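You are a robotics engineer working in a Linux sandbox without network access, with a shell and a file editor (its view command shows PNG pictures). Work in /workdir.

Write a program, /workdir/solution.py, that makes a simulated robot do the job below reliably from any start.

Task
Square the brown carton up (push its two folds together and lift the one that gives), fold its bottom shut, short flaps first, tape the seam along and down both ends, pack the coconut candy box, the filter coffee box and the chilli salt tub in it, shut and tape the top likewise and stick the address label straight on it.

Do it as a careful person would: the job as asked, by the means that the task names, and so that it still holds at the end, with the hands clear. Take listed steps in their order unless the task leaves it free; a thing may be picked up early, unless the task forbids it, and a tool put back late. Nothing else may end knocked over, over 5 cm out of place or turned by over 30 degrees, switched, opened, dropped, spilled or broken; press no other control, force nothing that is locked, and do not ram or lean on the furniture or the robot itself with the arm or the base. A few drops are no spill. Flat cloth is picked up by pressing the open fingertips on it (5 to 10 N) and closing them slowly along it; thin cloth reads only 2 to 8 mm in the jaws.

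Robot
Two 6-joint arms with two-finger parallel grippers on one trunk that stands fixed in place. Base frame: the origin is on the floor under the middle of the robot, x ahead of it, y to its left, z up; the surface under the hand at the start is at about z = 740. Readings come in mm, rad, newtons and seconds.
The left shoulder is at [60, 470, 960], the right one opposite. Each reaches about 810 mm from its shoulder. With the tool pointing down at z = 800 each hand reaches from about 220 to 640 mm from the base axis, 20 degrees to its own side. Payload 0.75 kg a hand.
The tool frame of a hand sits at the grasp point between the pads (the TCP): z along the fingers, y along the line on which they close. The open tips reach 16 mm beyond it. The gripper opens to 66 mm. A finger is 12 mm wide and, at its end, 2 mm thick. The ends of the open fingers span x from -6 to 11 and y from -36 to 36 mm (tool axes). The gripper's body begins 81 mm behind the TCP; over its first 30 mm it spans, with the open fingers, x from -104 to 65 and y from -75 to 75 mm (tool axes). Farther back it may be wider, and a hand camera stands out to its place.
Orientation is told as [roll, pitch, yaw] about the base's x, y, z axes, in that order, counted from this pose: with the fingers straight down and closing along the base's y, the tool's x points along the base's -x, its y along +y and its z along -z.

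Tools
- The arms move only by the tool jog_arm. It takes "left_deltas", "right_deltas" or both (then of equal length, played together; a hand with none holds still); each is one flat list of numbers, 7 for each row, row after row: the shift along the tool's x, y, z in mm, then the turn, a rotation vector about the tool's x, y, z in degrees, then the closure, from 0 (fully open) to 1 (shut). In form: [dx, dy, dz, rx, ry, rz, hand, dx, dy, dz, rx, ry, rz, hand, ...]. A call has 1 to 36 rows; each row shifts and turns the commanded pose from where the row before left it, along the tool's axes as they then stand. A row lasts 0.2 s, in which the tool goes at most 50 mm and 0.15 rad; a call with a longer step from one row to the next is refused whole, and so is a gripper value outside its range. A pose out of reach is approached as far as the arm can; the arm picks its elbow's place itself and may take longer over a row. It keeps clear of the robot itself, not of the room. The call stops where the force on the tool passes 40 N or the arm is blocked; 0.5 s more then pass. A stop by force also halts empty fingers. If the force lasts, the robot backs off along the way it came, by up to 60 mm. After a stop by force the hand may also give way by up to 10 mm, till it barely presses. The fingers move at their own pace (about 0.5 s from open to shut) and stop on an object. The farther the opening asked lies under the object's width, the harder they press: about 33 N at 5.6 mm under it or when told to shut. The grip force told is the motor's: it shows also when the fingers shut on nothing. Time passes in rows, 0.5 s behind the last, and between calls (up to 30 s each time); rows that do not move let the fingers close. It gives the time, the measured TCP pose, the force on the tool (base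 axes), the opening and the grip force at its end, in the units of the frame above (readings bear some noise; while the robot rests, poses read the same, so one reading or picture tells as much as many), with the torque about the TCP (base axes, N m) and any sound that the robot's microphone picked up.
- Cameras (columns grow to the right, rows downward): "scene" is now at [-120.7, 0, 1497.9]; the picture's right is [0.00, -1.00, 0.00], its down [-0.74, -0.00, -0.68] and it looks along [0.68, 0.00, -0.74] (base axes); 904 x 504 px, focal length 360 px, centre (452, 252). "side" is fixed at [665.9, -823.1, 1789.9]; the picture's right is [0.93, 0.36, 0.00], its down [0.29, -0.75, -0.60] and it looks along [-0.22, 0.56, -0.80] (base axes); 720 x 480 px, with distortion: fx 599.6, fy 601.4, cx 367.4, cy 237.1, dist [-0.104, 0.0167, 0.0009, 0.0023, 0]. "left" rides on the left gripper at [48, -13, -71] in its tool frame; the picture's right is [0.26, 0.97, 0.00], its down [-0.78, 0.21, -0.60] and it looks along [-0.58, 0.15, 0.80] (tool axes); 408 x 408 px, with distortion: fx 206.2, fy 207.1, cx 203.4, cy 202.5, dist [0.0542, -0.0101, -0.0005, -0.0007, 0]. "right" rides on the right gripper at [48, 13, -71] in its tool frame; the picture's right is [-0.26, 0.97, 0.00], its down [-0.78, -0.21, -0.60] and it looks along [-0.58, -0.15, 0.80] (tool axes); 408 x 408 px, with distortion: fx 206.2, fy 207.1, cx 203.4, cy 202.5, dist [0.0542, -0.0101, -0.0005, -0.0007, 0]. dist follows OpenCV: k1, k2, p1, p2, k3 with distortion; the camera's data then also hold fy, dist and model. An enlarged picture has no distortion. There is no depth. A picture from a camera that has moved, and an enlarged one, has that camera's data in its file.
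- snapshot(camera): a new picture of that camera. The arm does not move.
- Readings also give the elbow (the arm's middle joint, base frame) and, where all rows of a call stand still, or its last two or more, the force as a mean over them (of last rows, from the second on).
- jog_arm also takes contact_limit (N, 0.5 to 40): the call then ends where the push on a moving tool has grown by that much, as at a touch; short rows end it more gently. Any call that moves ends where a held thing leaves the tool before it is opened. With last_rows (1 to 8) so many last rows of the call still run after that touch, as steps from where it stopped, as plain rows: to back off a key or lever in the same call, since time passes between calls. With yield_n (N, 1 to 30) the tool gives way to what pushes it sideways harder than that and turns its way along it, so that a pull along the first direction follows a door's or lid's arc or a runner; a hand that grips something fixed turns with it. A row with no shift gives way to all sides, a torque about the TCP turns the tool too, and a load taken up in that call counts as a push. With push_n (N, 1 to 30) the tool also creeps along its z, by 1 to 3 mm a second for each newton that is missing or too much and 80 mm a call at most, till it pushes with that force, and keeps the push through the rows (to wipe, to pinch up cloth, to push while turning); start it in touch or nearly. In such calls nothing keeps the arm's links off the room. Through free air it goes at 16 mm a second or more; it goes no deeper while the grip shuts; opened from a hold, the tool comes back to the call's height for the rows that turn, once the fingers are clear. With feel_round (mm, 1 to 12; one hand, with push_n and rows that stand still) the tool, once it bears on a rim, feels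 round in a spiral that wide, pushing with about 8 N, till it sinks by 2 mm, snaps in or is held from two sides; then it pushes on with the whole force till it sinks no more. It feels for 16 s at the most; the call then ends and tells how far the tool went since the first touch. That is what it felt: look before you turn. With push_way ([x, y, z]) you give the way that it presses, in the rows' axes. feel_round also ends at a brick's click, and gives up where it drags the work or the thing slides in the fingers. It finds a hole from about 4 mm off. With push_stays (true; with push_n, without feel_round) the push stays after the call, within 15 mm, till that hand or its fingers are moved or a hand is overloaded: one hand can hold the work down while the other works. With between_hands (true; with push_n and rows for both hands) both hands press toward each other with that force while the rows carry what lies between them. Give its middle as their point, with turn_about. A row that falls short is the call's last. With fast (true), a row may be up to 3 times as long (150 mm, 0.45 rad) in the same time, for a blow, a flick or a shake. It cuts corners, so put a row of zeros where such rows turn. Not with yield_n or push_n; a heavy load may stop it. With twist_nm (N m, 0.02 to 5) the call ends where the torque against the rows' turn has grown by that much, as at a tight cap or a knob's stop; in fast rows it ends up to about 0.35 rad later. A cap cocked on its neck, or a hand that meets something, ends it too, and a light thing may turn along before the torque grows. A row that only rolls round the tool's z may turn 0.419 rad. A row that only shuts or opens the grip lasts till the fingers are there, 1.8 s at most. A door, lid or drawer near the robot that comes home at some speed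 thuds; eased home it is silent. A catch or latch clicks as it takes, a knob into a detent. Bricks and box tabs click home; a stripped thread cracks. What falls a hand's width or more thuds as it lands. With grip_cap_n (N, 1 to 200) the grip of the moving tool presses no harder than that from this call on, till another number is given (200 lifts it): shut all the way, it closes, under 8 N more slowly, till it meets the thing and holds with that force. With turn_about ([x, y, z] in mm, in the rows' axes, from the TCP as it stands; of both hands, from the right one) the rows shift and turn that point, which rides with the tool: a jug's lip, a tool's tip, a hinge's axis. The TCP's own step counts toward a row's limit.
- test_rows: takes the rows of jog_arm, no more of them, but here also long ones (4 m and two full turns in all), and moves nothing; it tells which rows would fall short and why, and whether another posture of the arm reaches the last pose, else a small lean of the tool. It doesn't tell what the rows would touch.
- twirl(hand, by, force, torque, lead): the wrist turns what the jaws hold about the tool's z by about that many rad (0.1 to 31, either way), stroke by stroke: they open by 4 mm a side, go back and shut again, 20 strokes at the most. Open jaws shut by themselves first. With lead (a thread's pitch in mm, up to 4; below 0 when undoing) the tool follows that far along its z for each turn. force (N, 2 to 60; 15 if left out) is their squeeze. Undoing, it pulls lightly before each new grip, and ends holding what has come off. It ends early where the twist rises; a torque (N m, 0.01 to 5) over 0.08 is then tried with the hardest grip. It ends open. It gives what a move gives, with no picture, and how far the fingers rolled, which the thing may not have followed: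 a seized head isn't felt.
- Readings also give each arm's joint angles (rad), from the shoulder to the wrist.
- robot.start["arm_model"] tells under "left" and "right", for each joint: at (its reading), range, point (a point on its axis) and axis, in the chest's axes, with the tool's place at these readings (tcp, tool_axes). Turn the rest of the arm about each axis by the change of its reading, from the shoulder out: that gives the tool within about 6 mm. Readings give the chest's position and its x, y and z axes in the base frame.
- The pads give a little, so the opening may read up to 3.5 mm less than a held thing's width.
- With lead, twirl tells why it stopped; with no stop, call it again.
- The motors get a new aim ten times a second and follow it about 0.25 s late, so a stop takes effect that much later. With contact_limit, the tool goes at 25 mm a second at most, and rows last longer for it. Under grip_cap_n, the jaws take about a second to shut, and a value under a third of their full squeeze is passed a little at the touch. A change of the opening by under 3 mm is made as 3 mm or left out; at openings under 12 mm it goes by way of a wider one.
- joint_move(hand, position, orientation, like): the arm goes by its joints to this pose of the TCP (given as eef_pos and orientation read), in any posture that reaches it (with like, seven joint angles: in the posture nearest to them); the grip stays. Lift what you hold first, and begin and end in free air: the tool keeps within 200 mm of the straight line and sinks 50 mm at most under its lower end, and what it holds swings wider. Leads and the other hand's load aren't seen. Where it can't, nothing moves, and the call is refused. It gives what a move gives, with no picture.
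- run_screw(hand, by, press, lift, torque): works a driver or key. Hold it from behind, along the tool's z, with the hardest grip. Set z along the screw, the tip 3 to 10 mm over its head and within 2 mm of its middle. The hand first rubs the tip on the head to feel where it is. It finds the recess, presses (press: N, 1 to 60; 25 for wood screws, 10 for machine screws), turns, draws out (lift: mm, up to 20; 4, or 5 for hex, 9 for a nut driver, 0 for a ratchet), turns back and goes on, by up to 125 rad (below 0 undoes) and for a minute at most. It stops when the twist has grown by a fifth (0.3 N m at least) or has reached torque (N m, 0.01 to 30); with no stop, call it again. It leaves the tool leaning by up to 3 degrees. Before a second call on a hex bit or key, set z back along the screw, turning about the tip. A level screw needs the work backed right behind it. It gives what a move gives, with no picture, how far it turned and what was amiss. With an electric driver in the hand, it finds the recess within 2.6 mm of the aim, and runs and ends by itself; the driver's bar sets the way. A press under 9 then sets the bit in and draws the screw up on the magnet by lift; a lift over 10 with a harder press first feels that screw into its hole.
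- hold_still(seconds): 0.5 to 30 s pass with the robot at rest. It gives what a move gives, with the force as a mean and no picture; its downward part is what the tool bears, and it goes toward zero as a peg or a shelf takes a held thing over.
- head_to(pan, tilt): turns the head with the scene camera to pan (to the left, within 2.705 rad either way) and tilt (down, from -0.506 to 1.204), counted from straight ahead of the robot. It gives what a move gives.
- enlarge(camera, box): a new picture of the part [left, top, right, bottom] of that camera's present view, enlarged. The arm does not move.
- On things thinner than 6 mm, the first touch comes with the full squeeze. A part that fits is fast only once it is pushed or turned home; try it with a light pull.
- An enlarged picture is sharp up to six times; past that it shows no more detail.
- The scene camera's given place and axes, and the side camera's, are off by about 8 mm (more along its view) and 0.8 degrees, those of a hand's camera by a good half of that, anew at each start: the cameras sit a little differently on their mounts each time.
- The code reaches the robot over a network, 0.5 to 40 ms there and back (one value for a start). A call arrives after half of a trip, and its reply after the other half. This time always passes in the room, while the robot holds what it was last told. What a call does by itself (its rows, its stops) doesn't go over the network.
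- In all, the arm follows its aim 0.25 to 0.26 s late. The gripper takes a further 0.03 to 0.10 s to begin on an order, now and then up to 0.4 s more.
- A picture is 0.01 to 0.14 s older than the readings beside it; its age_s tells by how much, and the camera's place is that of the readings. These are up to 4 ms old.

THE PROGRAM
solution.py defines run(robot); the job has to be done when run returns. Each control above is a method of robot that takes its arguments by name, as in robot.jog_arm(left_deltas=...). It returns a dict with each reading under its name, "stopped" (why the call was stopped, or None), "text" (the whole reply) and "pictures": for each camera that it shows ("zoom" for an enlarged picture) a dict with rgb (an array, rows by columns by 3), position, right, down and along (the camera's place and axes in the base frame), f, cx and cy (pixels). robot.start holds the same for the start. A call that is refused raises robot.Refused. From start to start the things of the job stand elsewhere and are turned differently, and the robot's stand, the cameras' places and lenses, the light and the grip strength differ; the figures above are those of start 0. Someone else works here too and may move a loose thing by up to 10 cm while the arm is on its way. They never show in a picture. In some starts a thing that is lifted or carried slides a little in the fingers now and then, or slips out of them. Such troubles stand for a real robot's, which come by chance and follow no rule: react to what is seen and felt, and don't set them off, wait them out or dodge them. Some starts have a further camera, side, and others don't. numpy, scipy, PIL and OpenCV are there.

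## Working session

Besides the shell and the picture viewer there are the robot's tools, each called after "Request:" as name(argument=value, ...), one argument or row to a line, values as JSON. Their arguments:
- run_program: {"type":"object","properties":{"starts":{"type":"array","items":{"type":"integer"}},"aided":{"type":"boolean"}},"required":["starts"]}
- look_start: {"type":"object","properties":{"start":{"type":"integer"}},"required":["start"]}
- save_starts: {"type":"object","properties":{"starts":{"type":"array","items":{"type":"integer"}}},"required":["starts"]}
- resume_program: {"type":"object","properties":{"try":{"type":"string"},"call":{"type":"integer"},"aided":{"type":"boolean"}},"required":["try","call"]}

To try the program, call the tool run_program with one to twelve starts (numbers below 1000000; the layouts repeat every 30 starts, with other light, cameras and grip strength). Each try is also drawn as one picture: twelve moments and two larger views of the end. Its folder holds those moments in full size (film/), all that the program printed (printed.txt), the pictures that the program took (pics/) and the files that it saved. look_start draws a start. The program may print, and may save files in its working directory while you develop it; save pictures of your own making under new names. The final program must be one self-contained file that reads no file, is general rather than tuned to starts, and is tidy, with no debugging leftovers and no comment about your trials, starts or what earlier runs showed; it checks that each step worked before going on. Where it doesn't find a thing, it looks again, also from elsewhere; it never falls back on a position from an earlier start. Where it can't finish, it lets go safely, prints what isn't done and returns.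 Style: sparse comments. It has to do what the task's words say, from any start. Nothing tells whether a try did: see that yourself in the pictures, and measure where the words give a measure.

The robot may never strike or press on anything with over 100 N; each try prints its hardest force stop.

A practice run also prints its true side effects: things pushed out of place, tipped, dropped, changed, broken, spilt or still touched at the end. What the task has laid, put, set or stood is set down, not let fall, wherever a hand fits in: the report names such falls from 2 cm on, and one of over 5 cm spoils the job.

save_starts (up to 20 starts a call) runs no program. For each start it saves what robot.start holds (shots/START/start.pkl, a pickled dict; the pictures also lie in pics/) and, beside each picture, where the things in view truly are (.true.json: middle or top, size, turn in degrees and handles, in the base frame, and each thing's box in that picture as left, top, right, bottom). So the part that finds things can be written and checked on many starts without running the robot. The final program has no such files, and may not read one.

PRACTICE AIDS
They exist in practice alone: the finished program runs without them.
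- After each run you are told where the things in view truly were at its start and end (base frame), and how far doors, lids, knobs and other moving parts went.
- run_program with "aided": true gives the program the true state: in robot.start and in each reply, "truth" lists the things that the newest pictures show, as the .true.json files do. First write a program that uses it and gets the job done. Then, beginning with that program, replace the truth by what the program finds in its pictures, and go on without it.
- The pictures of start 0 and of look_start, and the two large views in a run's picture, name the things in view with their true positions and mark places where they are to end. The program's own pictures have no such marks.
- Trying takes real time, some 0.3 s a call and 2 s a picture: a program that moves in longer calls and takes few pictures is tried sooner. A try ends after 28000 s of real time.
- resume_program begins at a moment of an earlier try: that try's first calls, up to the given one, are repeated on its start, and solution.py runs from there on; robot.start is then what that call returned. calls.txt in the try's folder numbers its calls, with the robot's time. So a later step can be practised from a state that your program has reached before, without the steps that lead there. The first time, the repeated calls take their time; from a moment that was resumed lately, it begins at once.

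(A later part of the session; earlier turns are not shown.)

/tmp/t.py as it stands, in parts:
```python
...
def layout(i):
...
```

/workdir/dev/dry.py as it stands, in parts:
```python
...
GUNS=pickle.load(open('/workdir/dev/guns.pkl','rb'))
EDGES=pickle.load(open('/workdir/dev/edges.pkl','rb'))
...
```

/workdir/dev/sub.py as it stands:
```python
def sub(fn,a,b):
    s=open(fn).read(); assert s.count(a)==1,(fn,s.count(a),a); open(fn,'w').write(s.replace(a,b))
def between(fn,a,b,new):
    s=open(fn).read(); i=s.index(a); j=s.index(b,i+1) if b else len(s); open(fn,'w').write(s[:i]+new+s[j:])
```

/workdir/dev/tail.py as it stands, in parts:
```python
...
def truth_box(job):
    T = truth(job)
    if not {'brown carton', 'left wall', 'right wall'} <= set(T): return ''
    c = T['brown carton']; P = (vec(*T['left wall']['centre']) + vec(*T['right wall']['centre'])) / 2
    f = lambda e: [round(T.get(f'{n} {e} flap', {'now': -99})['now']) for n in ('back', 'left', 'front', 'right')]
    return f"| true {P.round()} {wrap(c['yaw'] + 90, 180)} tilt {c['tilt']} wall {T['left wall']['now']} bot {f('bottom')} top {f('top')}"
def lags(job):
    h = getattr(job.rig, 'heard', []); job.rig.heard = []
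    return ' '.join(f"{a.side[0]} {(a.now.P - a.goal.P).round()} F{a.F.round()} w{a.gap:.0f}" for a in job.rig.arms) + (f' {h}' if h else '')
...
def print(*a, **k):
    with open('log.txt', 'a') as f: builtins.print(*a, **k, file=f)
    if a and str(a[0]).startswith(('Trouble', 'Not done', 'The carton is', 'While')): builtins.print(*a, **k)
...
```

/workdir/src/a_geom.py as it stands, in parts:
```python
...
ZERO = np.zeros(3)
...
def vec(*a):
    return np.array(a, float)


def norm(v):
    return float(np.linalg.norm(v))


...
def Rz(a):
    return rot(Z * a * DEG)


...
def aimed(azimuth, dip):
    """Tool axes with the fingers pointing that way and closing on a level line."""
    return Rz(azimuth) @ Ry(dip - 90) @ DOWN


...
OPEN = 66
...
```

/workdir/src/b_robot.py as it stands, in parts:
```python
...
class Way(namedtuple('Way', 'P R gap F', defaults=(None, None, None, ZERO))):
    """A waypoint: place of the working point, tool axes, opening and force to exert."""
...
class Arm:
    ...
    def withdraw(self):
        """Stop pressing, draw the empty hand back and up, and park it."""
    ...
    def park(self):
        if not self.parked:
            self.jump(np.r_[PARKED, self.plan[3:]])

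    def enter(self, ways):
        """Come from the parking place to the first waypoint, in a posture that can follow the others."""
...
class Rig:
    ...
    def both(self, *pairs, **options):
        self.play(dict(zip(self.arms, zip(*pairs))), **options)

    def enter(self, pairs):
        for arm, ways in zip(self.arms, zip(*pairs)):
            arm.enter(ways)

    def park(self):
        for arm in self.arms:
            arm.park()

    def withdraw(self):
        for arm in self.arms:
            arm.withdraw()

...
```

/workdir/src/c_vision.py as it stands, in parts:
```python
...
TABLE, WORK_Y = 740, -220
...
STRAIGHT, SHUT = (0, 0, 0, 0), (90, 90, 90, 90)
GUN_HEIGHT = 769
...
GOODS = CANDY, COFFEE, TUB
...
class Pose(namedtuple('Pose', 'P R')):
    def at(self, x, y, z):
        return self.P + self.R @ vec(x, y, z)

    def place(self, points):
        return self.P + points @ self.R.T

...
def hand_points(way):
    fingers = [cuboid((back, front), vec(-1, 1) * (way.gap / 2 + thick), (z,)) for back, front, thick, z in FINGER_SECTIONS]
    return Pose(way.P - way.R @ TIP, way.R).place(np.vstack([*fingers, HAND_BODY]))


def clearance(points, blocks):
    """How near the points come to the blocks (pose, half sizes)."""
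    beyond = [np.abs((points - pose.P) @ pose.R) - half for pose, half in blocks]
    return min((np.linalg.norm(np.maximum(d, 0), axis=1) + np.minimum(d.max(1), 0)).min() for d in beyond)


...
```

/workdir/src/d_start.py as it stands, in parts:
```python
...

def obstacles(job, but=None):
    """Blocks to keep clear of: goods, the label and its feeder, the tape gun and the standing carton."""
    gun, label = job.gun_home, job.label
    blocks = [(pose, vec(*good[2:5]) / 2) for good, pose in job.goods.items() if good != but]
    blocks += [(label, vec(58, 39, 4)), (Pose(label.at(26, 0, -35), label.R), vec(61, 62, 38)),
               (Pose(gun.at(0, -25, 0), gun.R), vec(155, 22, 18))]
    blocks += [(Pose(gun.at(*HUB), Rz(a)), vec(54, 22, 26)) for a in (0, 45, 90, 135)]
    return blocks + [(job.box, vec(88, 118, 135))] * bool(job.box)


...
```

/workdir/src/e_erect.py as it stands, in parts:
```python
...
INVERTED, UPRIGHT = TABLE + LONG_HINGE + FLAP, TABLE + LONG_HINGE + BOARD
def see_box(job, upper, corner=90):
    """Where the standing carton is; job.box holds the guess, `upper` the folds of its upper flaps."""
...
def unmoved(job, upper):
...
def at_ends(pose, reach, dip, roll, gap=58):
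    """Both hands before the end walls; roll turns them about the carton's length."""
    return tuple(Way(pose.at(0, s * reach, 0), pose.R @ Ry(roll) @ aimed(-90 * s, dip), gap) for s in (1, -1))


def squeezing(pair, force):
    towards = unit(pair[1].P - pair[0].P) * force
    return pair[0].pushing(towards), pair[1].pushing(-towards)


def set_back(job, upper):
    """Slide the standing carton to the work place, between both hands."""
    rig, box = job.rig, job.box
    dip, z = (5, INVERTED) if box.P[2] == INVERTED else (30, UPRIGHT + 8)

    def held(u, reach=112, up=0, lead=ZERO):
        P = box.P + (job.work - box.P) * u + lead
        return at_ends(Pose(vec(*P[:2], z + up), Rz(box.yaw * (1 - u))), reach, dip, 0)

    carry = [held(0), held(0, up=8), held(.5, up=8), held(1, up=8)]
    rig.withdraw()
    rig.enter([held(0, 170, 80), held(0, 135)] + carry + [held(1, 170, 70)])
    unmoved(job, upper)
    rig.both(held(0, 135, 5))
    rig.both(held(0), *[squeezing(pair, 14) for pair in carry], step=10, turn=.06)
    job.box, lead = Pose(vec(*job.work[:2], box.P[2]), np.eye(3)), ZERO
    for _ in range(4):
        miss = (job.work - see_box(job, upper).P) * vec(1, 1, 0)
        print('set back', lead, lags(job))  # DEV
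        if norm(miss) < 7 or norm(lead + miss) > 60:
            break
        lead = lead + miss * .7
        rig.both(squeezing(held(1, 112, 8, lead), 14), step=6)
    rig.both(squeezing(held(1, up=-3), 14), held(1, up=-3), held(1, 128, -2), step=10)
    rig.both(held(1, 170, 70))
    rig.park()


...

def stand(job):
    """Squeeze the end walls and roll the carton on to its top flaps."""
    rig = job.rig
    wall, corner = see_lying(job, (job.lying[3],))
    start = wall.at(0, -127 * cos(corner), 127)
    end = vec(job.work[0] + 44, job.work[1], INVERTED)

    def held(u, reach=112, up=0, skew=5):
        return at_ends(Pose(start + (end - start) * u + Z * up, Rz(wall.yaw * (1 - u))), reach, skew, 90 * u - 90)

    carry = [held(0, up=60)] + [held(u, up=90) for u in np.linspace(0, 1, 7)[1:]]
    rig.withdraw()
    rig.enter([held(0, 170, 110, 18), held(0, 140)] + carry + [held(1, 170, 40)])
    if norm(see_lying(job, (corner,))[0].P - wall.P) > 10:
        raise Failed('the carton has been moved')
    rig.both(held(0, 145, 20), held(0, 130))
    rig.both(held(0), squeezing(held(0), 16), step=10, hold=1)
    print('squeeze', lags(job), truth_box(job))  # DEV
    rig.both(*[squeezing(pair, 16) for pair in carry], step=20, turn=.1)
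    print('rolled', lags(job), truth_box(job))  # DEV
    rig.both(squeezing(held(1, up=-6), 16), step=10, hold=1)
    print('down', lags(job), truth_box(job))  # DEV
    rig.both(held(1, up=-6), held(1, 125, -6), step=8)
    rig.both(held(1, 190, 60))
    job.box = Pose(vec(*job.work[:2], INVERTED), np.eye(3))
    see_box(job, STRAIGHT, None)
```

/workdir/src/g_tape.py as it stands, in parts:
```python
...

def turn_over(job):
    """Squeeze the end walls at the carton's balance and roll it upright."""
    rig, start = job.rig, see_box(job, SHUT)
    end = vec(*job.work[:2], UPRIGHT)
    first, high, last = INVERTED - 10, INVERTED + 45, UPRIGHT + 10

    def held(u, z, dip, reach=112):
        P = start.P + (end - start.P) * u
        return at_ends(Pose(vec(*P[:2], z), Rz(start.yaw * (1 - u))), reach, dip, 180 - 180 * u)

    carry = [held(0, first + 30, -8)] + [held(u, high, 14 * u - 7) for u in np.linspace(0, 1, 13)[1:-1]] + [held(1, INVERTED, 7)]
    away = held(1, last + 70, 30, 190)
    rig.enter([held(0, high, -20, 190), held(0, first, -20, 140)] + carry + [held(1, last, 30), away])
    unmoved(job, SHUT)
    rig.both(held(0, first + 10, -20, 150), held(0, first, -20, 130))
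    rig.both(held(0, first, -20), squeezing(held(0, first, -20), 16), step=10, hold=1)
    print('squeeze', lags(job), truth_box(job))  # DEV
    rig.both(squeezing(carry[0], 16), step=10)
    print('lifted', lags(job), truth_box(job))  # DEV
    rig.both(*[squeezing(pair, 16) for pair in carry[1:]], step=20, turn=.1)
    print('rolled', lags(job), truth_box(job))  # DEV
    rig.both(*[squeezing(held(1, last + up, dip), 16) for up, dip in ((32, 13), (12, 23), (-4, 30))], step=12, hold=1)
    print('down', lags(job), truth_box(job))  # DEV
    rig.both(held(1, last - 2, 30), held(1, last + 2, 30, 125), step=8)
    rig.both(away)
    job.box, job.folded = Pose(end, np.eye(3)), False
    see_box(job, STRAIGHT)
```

```bash
cd /workdir && grep -n "def set_back" -A42 src/e_erect.py | grep -n DEV; python3 - <<'EOF'
import sys; sys.path.insert(0,'dev')
from sub import *
between('src/e_erect.py','def set_back(job, upper):','def stand(job):','''def round_corners(pose, reach, side):
    """Both hands before the end walls, with one finger round each far (side 1) or near (side -1) corner."""
    return tuple(Way(pose.at(side * 52, s * (reach - 11), 20), pose.R @ aimed(-s * (90 + 20 * side), 55), OPEN) for s in (1, -1))


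def slide(job, upper, goal, yaw=0):
    """Slide the standing carton between both hands; their friction is enough only while it is still bottom up."""
    rig, box = job.rig, job.box
    shift = (goal - box.P) * vec(1, 1, 0)
    side = 0 if box.P[2] == INVERTED else -1 if shift[0] > 0 else 1

    def held(u, reach=112, up=0, lead=ZERO, slack=0):
        R = Rz(box.yaw + (yaw - box.yaw) * u)
        pose = Pose(box.P + shift * u + lead + R @ vec(side * slack, 0, up), R)
        return round_corners(pose, reach, side) if side else at_ends(pose, reach, 5, 0)

    carry = [held(0, slack=14), held(0, up=8), held(.5, up=8), held(1, up=8)]
    rig.withdraw()
    rig.enter([held(0, 170, 80), held(0, 140, slack=14)] + carry + [held(1, 170, 70)])
    unmoved(job, upper)
    rig.both(held(0, 145, 5, slack=14))
    rig.both(carry[0], *[squeezing(pair, 14) for pair in carry], step=10, turn=.06)
    job.box, lead = Pose(box.P + shift, Rz(yaw)), ZERO
    for _ in range(4):
        miss = box.P + shift - see_box(job, upper).P
        print('slide', side, 'miss', miss.round(), 'lead', lead.round(), lags(job), truth_box(job)[:44])  # DEV
        if norm(miss) < 7 or norm(lead + miss * .7) > 40:
            break
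        lead = lead + miss * .7
        rig.both(squeezing(held(1, 112, 8, lead), 14), step=6)
    rig.both(squeezing(held(1, 112, -3, lead), 14), held(1, 112, -3, lead, 8), held(1, 140, -2, lead, 14), step=10)
    rig.both(held(1, 170, 70, lead, 14))
    rig.park()
    return see_box(job, upper)


def centred(job, upper):
    """Where the standing carton is, after sliding it back if it was off the work place."""
    box = see_box(job, upper)
    for leeway in (.6 if job.tries else 1, 1):
        if norm(box.P[:2] - job.work[:2]) > 20 * leeway or abs(box.yaw) > 8 * leeway:
            box = slide(job, upper, job.work)
            print('slid', (box.P - job.work).round()[:2], round(box.yaw), truth_box(job)[:44])  # DEV
    return box


''')
sub('src/d_start.py','''def obstacles(job, but=None):
    """Blocks to keep clear of: goods, the label and its feeder, the tape gun and the standing carton."""''','''def obstacles(job, but=None, carton=True):
    """Blocks to keep clear of: goods, the label and its feeder, the tape gun and the standing carton."""''')
sub('src/d_start.py',"* bool(job.box)","* bool(carton and job.box)")
between('src/g_tape.py','def turn_over(job):',None,'''# ---------------------------------------------------------------- turning the carton upright

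BALANCE, ROLLING = 10, INVERTED + 45


def turning(job, start, u, z, dip, reach=112):
    """Both hands at that part of the half turn from the start to the work place."""
    P = start.P + (job.work - start.P) * u
    return at_ends(Pose(vec(*P[:2], z), Rz(start.yaw * (1 - u))), reach, dip, 180 - 180 * u)


def half_turn(job, start):
    """From over the inverted carton's end walls to over the work place."""
    low = INVERTED - BALANCE
    stages = [(0, ROLLING, -20, 190), (0, low + 10, -20, 150), (0, low, -20, 130), (0, low, -20), (0, low + 30, -8)]
    stages += [(u, ROLLING, 14 * u - 7) for u in np.linspace(0, 1, 13)[1:-1]] + [(1, INVERTED, 7)]
    return [turning(job, start, *stage) for stage in stages]


def clear_of_feeder(job):
    """Where the carton is, after sliding it if the left hand's camera would pass too near the label feeder."""
    def rooms(start):
        return [clearance(np.vstack([hand_points(way) for way in ways]), obstacles(job, carton=False))
                for ways in zip(*half_turn(job, start))]

    def worth(start):
        left, right = rooms(start)
        return min(left, 22) + min(right, 4) - norm(start.P - job.work) / 8 - abs(start.yaw) / 4

    box = centred(job, SHUT)
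    print('turn rooms', np.round(rooms(box)))  # DEV
    if rooms(box)[0] > 10:
        return box
    best = max((Pose(job.work + vec(x, y, 0), Rz(yaw)) for x in (0, -15) for y in (0, -15, -30) for yaw in (0, 4, 8)), key=worth)
    print('better', best.P, best.yaw, np.round(rooms(best)))  # DEV
    return slide(job, SHUT, best.P, best.yaw) if rooms(best)[0] > rooms(box)[0] + 4 else box


def turn_over(job):
    """Squeeze the end walls at the carton's balance and roll it upright."""
    rig, start = job.rig, clear_of_feeder(job)
    path = half_turn(job, start)

    def landing(up, dip=30, reach=112):
        return turning(job, start, 1, UPRIGHT + BALANCE + up, dip, reach)

    rig.enter(path + [landing(0), landing(70, 30, 190)])
    unmoved(job, SHUT)
    rig.both(*path[1:3])
    rig.both(path[3], squeezing(path[3], 16), step=10, hold=1)
    print('squeeze', lags(job), truth_box(job))  # DEV
    rig.both(squeezing(path[4], 16), step=10)
    print('lifted', lags(job), truth_box(job))  # DEV
    rig.both(*[squeezing(pair, 16) for pair in path[5:]], step=20, turn=.1)
    print('rolled', lags(job), truth_box(job))  # DEV
    rig.both(*[squeezing(landing(up, dip), 16) for up, dip in ((32, 13), (12, 23), (-4, 30))], step=12, hold=1)
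    print('down', lags(job), truth_box(job))  # DEV
    rig.both(landing(-2), landing(2, 30, 125), step=8)
    rig.both(landing(70, 30, 190))
    job.box, job.folded = Pose(vec(*job.work[:2], UPRIGHT), np.eye(3)), False
    see_box(job, STRAIGHT)
''')
EOF
grep -n "set_back" src/*.py dev/*.py
cat > dev/t_room.py <<'EOF'
import sys; sys.path.insert(0,'/workdir/dev')
import dry
from dry import *
for i in range(30):
    T=layout(i); job=type('J',(),{})(); job.edge=EDGES.get(i,255); job.work=vec(np.clip(job.edge+90,365,410),WORK_Y,TABLE)
    g=GUNS[i]; job.gun_home=Pose(vec(g[0],g[1],GUN_HEIGHT),Rz(g[2])); job.box=None
    job.goods={g:Pose(vec(*T[g.name]['centre']),Rz(T[g.name]['yaw'])) for g in GOODS}
    l=T['address label']; job.label=Pose(vec(*l['centre']),Rz(l['yaw']+90))
    rooms=lambda s:[round(clearance(np.vstack([hand_points(w) for w in ws]),obstacles(job,carton=False))) for ws in zip(*half_turn(job,s))]
    print(i,[rooms(Pose(job.work+vec(x,y,0),Rz(a))) for x,y,a in ((0,0,0),(0,7,-4),(10,15,-7),(0,-15,4),(0,-30,0),(0,-30,4),(-15,-15,8))])
EOF
python3 dev/t_room.py
```

```text
19:234-        print('set back', lead, lags(job))  # DEV
dev/dry.py:65:    if W.seen!=(W.step,where()) and where() not in('unmoved','put_in','set_back'):
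0 [[23, 13], [6, 26], [-11, 28], [25, 0], [33, 10], [33, 3], [25, 0]]
1 [[21, 14], [21, 28], [20, 33], [22, 0], [23, 10], [23, 0], [31, 0]]
2 [[21, 29], [21, 33], [22, 35], [21, 21], [21, 20], [21, 13], [21, 18]]
3 [[24, 8], [23, 23], [24, 25], [34, 8], [44, 16], [45, 14], [38, 8]]
4 [[40, 9], [34, 10], [35, 10], [49, 8], [64, 8], [62, 8], [64, 8]]
5 [[20, 10], [21, 10], [21, 10], [18, 8], [24, 8], [21, 8], [15, 8]]
6 [[35, 8], [26, 8], [28, 8], [36, 8], [48, 13], [44, 11], [49, 8]]
7 [[21, 34], [21, 40], [14, 48], [21, 24], [23, 20], [23, 20], [21, 24]]
8 [[46, 10], [32, 10], [12, 13], [57, 10], [58, 8], [69, 8], [59, 10]]
9 [[35, 14], [31, 20], [26, 23], [44, 10], [52, 10], [55, 10], [50, 10]]
10 [[36, 10], [32, 12], [26, 18], [52, 10], [53, 8], [61, 8], [81, 10]]
11 [[23, 33], [23, 53], [18, 61], [24, 18], [28, 27], [29, 12], [24, 20]]
12 [[21, 3], [21, 20], [20, 26], [23, 0], [23, 1], [23, 0], [23, 0]]
13 [[12, 2], [23, 17], [15, 23], [11, 0], [18, 0], [12, 0], [11, 0]]
14 [[34, 4], [26, 18], [33, 21], [36, 0], [47, 4], [44, 0], [47, 0]]
15 [[22, 10], [22, 11], [23, 16], [23, 10], [24, 8], [25, 8], [23, 10]]
16 [[93, 24], [88, 31], [64, 38], [101, 20], [108, 11], [108, 11], [108, 20]]
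17 [[15, 36], [15, 50], [15, 60], [17, 22], [17, 21], [17, 17], [37, 22]]
18 [[98, 8], [90, 10], [86, 10], [117, 8], [120, 8], [121, 8], [121, 8]]
19 [[11, 0], [11, 13], [9, 17], [14, 0], [14, 0], [17, 0], [45, 0]]
20 [[57, 14], [53, 30], [50, 35], [69, 8], [83, 14], [82, 8], [67, 8]]
21 [[21, 26], [21, 33], [21, 40], [23, 20], [23, 12], [23, 11], [23, 21]]
22 [[21, 30], [21, 38], [21, 46], [22, 21], [23, 16], [23, 14], [22, 22]]
23 [[60, 10], [40, 11], [17, 17], [82, 10], [66, 8], [85, 8], [90, 10]]
24 [[23, 8], [23, 8], [21, 8], [28, 11], [28, 17], [32, 17], [55, 9]]
25 [[23, 8], [23, 8], [26, 10], [24, 8], [31, 8], [29, 8], [23, 8]]
26 [[15, 36], [15, 44], [15, 52], [15, 24], [15, 20], [15, 20], [18, 26]]
27 [[6, 20], [-1, 40], [-11, 47], [11, 10], [10, 15], [12, 8], [19, 10]]
28 [[42, 8], [41, 8], [35, 10], [54, 8], [65, 8], [66, 8], [75, 8]]
29 [[27, 18], [24, 22], [23, 27], [35, 10], [41, 10], [41, 10], [35, 10]]
```

```bash
cd /workdir && ls && wc -l src/*.py
```

```text
dev
fitk.py
fitlag.py
fitlag2.py
keep
lay.py
mk.sh
mk2.sh
mk3.sh
mkfinal.sh
mont.py
pics
runs
shots
solution.py
src
st.py
stages.txt
stages2.txt
start0
t1.py
t10.py
t11.py
t12.py
t13.py
t2.py
t3.py
t4.py
t5.py
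t6.py
t7.py
t8.py
t9.py
tab.py
v
  157 src/a_geom.py
  284 src/b_robot.py
  402 src/c_vision.py
  164 src/d_start.py
  287 src/e_erect.py
  122 src/f_close.py
  367 src/g_tape.py
  209 src/h_pack.py
  117 src/i_label.py
   50 src/z_run.py
 2159 total
```

```bash
cd /workdir && cat src/g_tape.py
```

```text
# ---------------------------------------------------------------- the tape gun

IN_LINE = frame(-X, Z)


def gun_in_hand(tilt, slip, across):
    """The gun's pose in the tool's axes."""
    R = Rx(1) @ Ry(tilt) @ IN_LINE
    return Pose(vec(across, 0, 6) + R @ (X * slip - GRIP), R)


def find_held_gun(sight, hand):
    def placed(*parts):
        return lambda *x: [hand.place(gun_in_hand(*x).place(points)) for points in parts]

    layer = placed(GUN_HANDLE, GUN_ROLL), ['card', 'red'], ['table', 'white']
    x, quality = sight.fit([layer], [(tilt, 0, -4) for tilt in range(-45, 31, 15)], (4, 6, 3), doubt=vec(90, 20, 4))
    print('held gun', x.round(1), round(quality, 2), gun_in_hand(*x).at(*ROLLER).round(1), end=' ')  # DEV
    if quality < .7 or abs(x[1]) > 45 or sight.share(placed(GUN_ROLL)(*x), 'card') < .15:
        raise Failed('the tape gun is not seen in the hand')
    return x


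def see_held_gun(job):
    """Look at the hanging gun edge-on, and make its roller the working point."""
    rig, right = job.rig, job.right
    hand = Pose(*right.now[:2])
    x = find_held_gun(rig.look(hand.at(0, 0, 100), 320), hand)
    job.gun = gun_in_hand(*x)
    right.load = job.gun.at(30, 0, 0), Z * 4.5
    print(gun_rel(job))  # DEV
    return x[0]


def see_gun(job, expected):
    if job.gun_left:
        return search(job.rig, lambda sight: find_gun(sight, expected), expected.P)
    carton = job.box.place(carton_shape(90, LONG_DOWN, STRAIGHT))
    return search(job.rig, lambda sight: find_fallen_gun(sight, carton), expected.P, 460)


def showing_gun(job, lean=0):
    P = vec(job.work[0] + 60, -500, TABLE + 290)
    return Way(P, Rz(heading(P - job.rig.wide.origin) + 90) @ Ry(-lean) @ DOWN, 0)


def on_edge(gun):
    return abs(gun.R[2, 2]) < .5


def hand_room(job, way):
    """How far the hand keeps from the carton and the robot's trunk."""
    return clearance(hand_points(way), [(job.box, vec(88, 118, 85)), TRUNK])


def draw_gun(job, gun):
    """Press on top of the roll and draw it to the open table; if it stands on edge, across, until it falls over."""
    right, hub = job.right, gun.at(*HUB)
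    top, along, sink = hub + Z * 26, unit((showing_gun(job).P - Y * 40 - hub) * vec(1, 1, 0)), 0
    if on_edge(gun):
        top, along, sink = hub + Z * 54, gun.R[:, 2] * (1 if gun.R[:, 2] @ along > .3 else -1), 17

    def path(R):
        return [Way(top + along * by + Z * up, R, 0, -Z * force) for by, up, force in (
            (0, 90, 0), (0, 20, 0), (0, 0, 0), (0, 0, 6), (45, 0, 6), (90, -sink, 3 if sink else 6), (90, 90, 0))]

    def worth(ways):
        return right.best_posture(ways)[0] > 0, min(20, *[hand_room(job, way) for way in ways])

    out, inward = heading(top - SHOULDER['right']), heading(job.box.P - top)
    ways = max((path(aimed(*lean)) for lean in ((out, 80), (out, 100), (inward, 65), (inward, 50))), key=worth)
    right.enter(ways)
    right.go(*ways[1:], step=12)
    right.park()


def find_gun_to_take(job):
    """Where the gun lies, after laying a fallen one flat and clear."""
    gun = see_gun(job, job.gun_home)
    for _ in range(4):
        room = min(hand_room(job, Way(gun.at(*GRIP) - Z * 16, aimed(heading(gun.R[:, 0]), dip), 58)) for dip in (75, 90))
        print('gun room', round(room), gun.R[2].round(1))  # DEV
        if job.gun_left or room > 10 and not on_edge(gun):
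            return gun
        draw_gun(job, gun)
        gun = see_gun(job, gun)
    raise Failed('the tape gun does not lie free')


def reaches_left_end(job):
    """Whether the gun is tilted far enough in the fingers for that."""
    ways = [rolling(job, ON_END + 12, DOWN_END, 3), rolling(job, ON_END - 10, LID + 6, 8)]
    return job.right.best_posture([way.moved(-way.R @ job.gun.at(*ROLLER)) for way in ways])[0] > .27


def take_gun(job):
    """Lift the gun by its handle; its weight swings it down until it hangs in line with the fingers."""
    right = job.right
    right.withdraw()
    gun = find_gun_to_take(job)
    right.work_with(ZERO)

    def way(up, lean, ahead=0, gap=58, twist=1.):
        """An upturned gun is taken with the hand turned round, a far one is drawn nearer as it rises."""
        yaw, upturned, P = heading(gun.R[:, 0]), gun.R[2, 2] < 0, gun.at(*GRIP)
        out = (P - SHOULDER['right']) * vec(1, 1, 0)
        nearer = unit(out) * max(0, norm(out) - 470) * up / 250 * (not gap)
        turn = np.clip(wrap(yaw + 180 * upturned - heading(out)), -168, 168) * twist
        R = Rz(heading(out) + turn) @ Ry(lean if upturned else -lean) @ DOWN
        return Way(P + Rz(yaw) @ vec(ahead, 0, up) - nearer, R, gap)

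    def path(lean):
        untwist = [way(260, 0, -20, 0, .5)] * bool(gun.R[2, 2] < 0 or abs(gun.yaw) > 80)
        return [way(110, lean), way(40, lean), way(0, lean), way(80, lean, 10, 0), way(160, lean / 2, 0, 0),
                way(250, 0, -20, 0), *untwist, showing_gun(job)]

    slant = max((15, 0, -18), key=lambda lean: min(right.best_posture(path(lean))[0], .03))
    right.enter(path(slant))
    if job.gun_left:
        gun = see_gun(job, gun)
        if norm(gun.P - job.gun_left.P) > 15:
            job.gun_home = gun
        job.gun_left = gun
    ways = path(slant)
    right.go(*ways[:2])
    right.go(ways[2], step=15)
    right.grip(0, grip_cap_n=200)
    if not 15 < right.gap < 28:
        right.grip(58)
        raise Failed('the handle of the tape gun is not in the fingers')
    job.gun, job.gun_left = gun_in_hand(0, 0, -4), None
    right.mind('tape gun')
    right.load = Z * 60, Z * 3.5
    right.go(*ways[3:], step=20)
    lean = 17 - see_held_gun(job)
    for _ in range(3):
        right.go(showing_gun(job, lean), turn=.08, hold=2)
        right.go(showing_gun(job, 10), turn=.08, hold=1)
        if see_held_gun(job) > 9 and reaches_left_end(job):
            break
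        lean += 10
    right.work_with(job.gun.at(*ROLLER))


def put_gun_back(job):
    """Stand the gun on its nose and let it down about that."""
    right, home = job.right, job.gun_home
    lean = max(heading(job.gun.R[::-2, 0]), 10) + 20
    right.work_with(ZERO)

    def way(pitch, slant, up=0):
        P = home.at(141, -17, -29) + home.R @ Ry(pitch) @ vec(-235, 0, 29)
        return Way(P + Z * up, home.R @ Ry(-slant) @ DOWN, 0)

    right.go(way(70, lean, 70), way(70, lean, 20), turn=.1)
    right.load = Z * 60, Z * 3
    right.go(way(68, lean), way(50, 28), way(30, 20), way(15, 15), way(0, 15, -1), step=14)
    right.load = ZERO, ZERO
    print('laid', lags(job), truth_gun(job).P)  # DEV
    right.grip(50)
    job.gun = None
    right.shift(Z * 130, step=25)
    right.work_with(TIP)
    gun = search(job.rig, lambda sight: find_gun(sight, home), home.P)
    print('back', gun.P - home.P, gun.yaw - home.yaw)  # DEV
    if norm(gun.P - home.P) > 35 or abs(wrap(gun.yaw - home.yaw)) > 20:
        raise Failed('the tape gun is not back in its place')
    job.gun_left = gun


def return_gun(job):
    """Fetch the gun if it has fallen, or was not seen back in its place."""
    if not job.gun_left:
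        see_box(job, LONG_DOWN)
        take_gun(job)
        put_gun_back(job)


# ---------------------------------------------------------------- taping

END = HALF_LENGTH + BOARD
ON_TOP, ON_END, DOWN_END = LID + 12.5, END + 12.5, LID - 66


def rolling(job, y, z, slant, x=0):
    """The roller at that place over the seam, with the gun slanting to the right."""
    box = job.box
    return Way(box.at(x + (-2, 0, -8, 6, -14, 12)[job.tries % 6], y, z), box.R @ Rx(slant) @ DOWN @ IN_LINE @ job.gun.R.T, 0)


def hover(job, *stations):
    job.right.go(*[rolling(job, *station) for station in stations], turn=.1)


def stroke(job, push, *stations):
    """Set the roller on at the first station with just that force, and roll it through the others."""
    rig, left, right = job.rig, job.left, job.right
    push, ways = job.box.R @ push, [rolling(job, *station) for station in stations]
    hold = left.goal
    braced = hold.pushing(hold.F - push * vec(.7, .7, 0))
    trace(job, 'hover')  # DEV
    right.go(ways[0].moved(-14 * unit(push)), step=12)
    rig.both((braced, right.goal.pushing(push)), step=5)
    rig.settle(right)
    trace(job, 'on')  # DEV
    miss = right.goal.P - ways[0].P
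    for way in ways[1:]:
        rig.both((braced, way.moved(miss).pushing(push)), step=10, turn=.08)
        trace(job, 'at')  # DEV
    rig.both((hold, ways[-1].moved(-10 * unit(push))), step=12)


def bare_spots(sight, box, spots):
    """Those of the spots (y, z) on the seam's line that look no different from the card beside them."""
    def tint(y, z, xs):
        return sight.tint(box.place(cuboid(xs, (y,), (z,))))

    print([round(norm(tint(*spot, range(-9, 10, 2)) - tint(*spot, [*range(-62, -40, 2), *range(42, 64, 2)])), 2) for spot in spots])  # DEV
    return [spot for spot in spots
            if norm(tint(*spot, range(-9, 10, 2)) - tint(*spot, [*range(-62, -40, 2), *range(42, 64, 2)])) < .07]


def seam_is_bare(job):
    return len(bare_spots(job.rig.look(job.box.at(0, 0, LID), 260), job.box, [(y, LID) for y in range(-45, 20, 10)])) > 3


def tack(job):
    """A first piece of tape keeps the long flaps down."""
    hover(job, (-240, ON_TOP + 10, 30), (-130, ON_TOP + 40, 40), (0, ON_TOP + 18, 40, 3))
    stroke(job, -Z * 8, (0, ON_TOP, 40, 3), (-70, ON_TOP, 40, 3))
    hover(job, (-220, ON_TOP + 50, 40))
    if seam_is_bare(job):
        raise Failed('the tape has not taken')


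def holding(box, x, height=0):
    return Way(box.at(x, 50, LID + height), box.R @ aimed(-42, 35), 0)


def hold_down(job, x):
    """The left fingertips press on the top, x from the seam."""
    left, box = job.left, job.box
    left.go(Way(left.goal.P), Way(left.goal.P + Z * 10), holding(box, x, 20), step=20)
    left.go(holding(box, x, 4), holding(box, x, 4).pushing(-Z * 20), step=10)
    job.rig.settle(left)


def run_tape(job):
    """Up the left end, along the seam and down the right end, where the blade cuts."""
    left, box = job.left, job.box
    left.withdraw()
    left.enter([holding(box, -54, 30).backed(60), holding(box, -54), holding(box, 0)])
    unmoved(job, SHUT)
    hold_down(job, -54)
    hover(job, (-110, ON_TOP + 45, 38), (ON_END + 22, ON_TOP + 25, 25), (ON_END + 18, LID - 20, 12), (ON_END + 12, DOWN_END, 3))
    stroke(job, -Y * 6, (ON_END - 10, DOWN_END, 3), (ON_END - 10, LID + 6, 8))
    hover(job, (ON_END + 5, ON_TOP + 20, 15), (60, ON_TOP + 18, 25, 2))
    stroke(job, -Z * 8, (60, ON_TOP, 25, 2), (95, ON_TOP, 25, 2), (-END - 25, ON_TOP, 30, 7))
    hover(job, (-ON_END - 40, ON_TOP + 5, 45), (-ON_END - 25, LID - 20, 64))
    hold_down(job, 0)
    stroke(job, Y * 7, *[(-ON_END - 4, LID - depth, slant) for depth, slant in ((20, 64), (5, 64), (56, 64), (56, 42))])
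    hover(job, (-ON_END - 120, DOWN_END + 30, 30))
    trace(job, 'off')  # DEV
    left.withdraw()


def clear_gun(job):
    """From wherever the roller is, take the gun up and to the right of the carton."""
    right, box = job.right, job.box
    _, y, z = (right.now.P - box.P) @ box.R
    if right.point[2] > 100 and y > -ON_END - 60:
        aside = 20 * np.sign(y) * (z < LID + 8)
        right.go(right.now.moved(box.R @ vec(0, aside, 10)), rolling(job, y + aside, ON_TOP + 40, 25 if y > 0 else 40),
                 rolling(job, -220, ON_TOP + 50, 40), step=20)


def check_tape(job):
    rig, box = job.rig, job.box
    views = at_ends(Pose(box.at(0, 0, LID + 10), box.R), END + 80, 32, 0, OPEN)
    rig.enter([raised(views, 40), views])
    rig.both(views)
    box = see_box(job, SHUT)
    bare = bare_spots(rig.look(box.at(0, 0, LID), 260), box, [(y, LID) for y in range(-104, 105, 13)])
    for arm in rig.arms:
        bare += bare_spots(arm.look(), box, [(END * arm.outward[1], LID - depth) for depth in (12, 23, 34, 45)])
    return bare


def tape(job):
    return_gun(job)
    if not job.taped:
        hold_flaps(job)
        see_box(job, SHUT)
        take_gun(job)
        if seam_is_bare(job):
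            tack(job)
        run_tape(job)
        job.taped = True
        put_gun_back(job)
    bare, job.taped = check_tape(job), False
    if bare:
        raise Failed('the tape does not cover the seam and both ends')


# ---------------------------------------------------------------- turning the carton upright

BALANCE, ROLLING = 10, INVERTED + 45


def turning(job, start, u, z, dip, reach=112):
    """Both hands at that part of the half turn from the start to the work place."""
    P = start.P + (job.work - start.P) * u
    return at_ends(Pose(vec(*P[:2], z), Rz(start.yaw * (1 - u))), reach, dip, 180 - 180 * u)


def half_turn(job, start):
    """From over the inverted carton's end walls to over the work place."""
    low = INVERTED - BALANCE
    stages = [(0, ROLLING, -20, 190), (0, low + 10, -20, 150), (0, low, -20, 130), (0, low, -20), (0, low + 30, -8)]
    stages += [(u, ROLLING, 14 * u - 7) for u in np.linspace(0, 1, 13)[1:-1]] + [(1, INVERTED, 7)]
    return [turning(job, start, *stage) for stage in stages]


def clear_of_feeder(job):
    """Where the carton is, after sliding it if the left hand's camera would pass too near the label feeder."""
    def rooms(start):
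        return [clearance(np.vstack([hand_points(way) for way in ways]), obstacles(job, carton=False))
                for ways in zip(*half_turn(job, start))]

    def worth(start):
        left, right = rooms(start)
        return min(left, 22) + min(right, 4) - norm(start.P - job.work) / 8 - abs(start.yaw) / 4

    box = centred(job, SHUT)
    print('turn rooms', np.round(rooms(box)))  # DEV
    if rooms(box)[0] > 10:
        return box
    best = max((Pose(job.work + vec(x, y, 0), Rz(yaw)) for x in (0, -15) for y in (0, -15, -30) for yaw in (0, 4, 8)), key=worth)
    print('better', best.P, best.yaw, np.round(rooms(best)))  # DEV
    return slide(job, SHUT, best.P, best.yaw) if rooms(best)[0] > rooms(box)[0] + 4 else box


def turn_over(job):
    """Squeeze the end walls at the carton's balance and roll it upright."""
    rig, start = job.rig, clear_of_feeder(job)
    path = half_turn(job, start)

    def landing(up, dip=30, reach=112):
        return turning(job, start, 1, UPRIGHT + BALANCE + up, dip, reach)

    rig.enter(path + [landing(0), landing(70, 30, 190)])
    unmoved(job, SHUT)
    rig.both(*path[1:3])
    rig.both(path[3], squeezing(path[3], 16), step=10, hold=1)
    print('squeeze', lags(job), truth_box(job))  # DEV
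    rig.both(squeezing(path[4], 16), step=10)
    print('lifted', lags(job), truth_box(job))  # DEV
    rig.both(*[squeezing(pair, 16) for pair in path[5:]], step=20, turn=.1)
    print('rolled', lags(job), truth_box(job))  # DEV
    rig.both(*[squeezing(landing(up, dip), 16) for up, dip in ((32, 13), (12, 23), (-4, 30))], step=12, hold=1)
    print('down', lags(job), truth_box(job))  # DEV
    rig.both(landing(-2), landing(2, 30, 125), step=8)
    rig.both(landing(70, 30, 190))
    job.box, job.folded = Pose(vec(*job.work[:2], UPRIGHT), np.eye(3)), False
    see_box(job, STRAIGHT)
```

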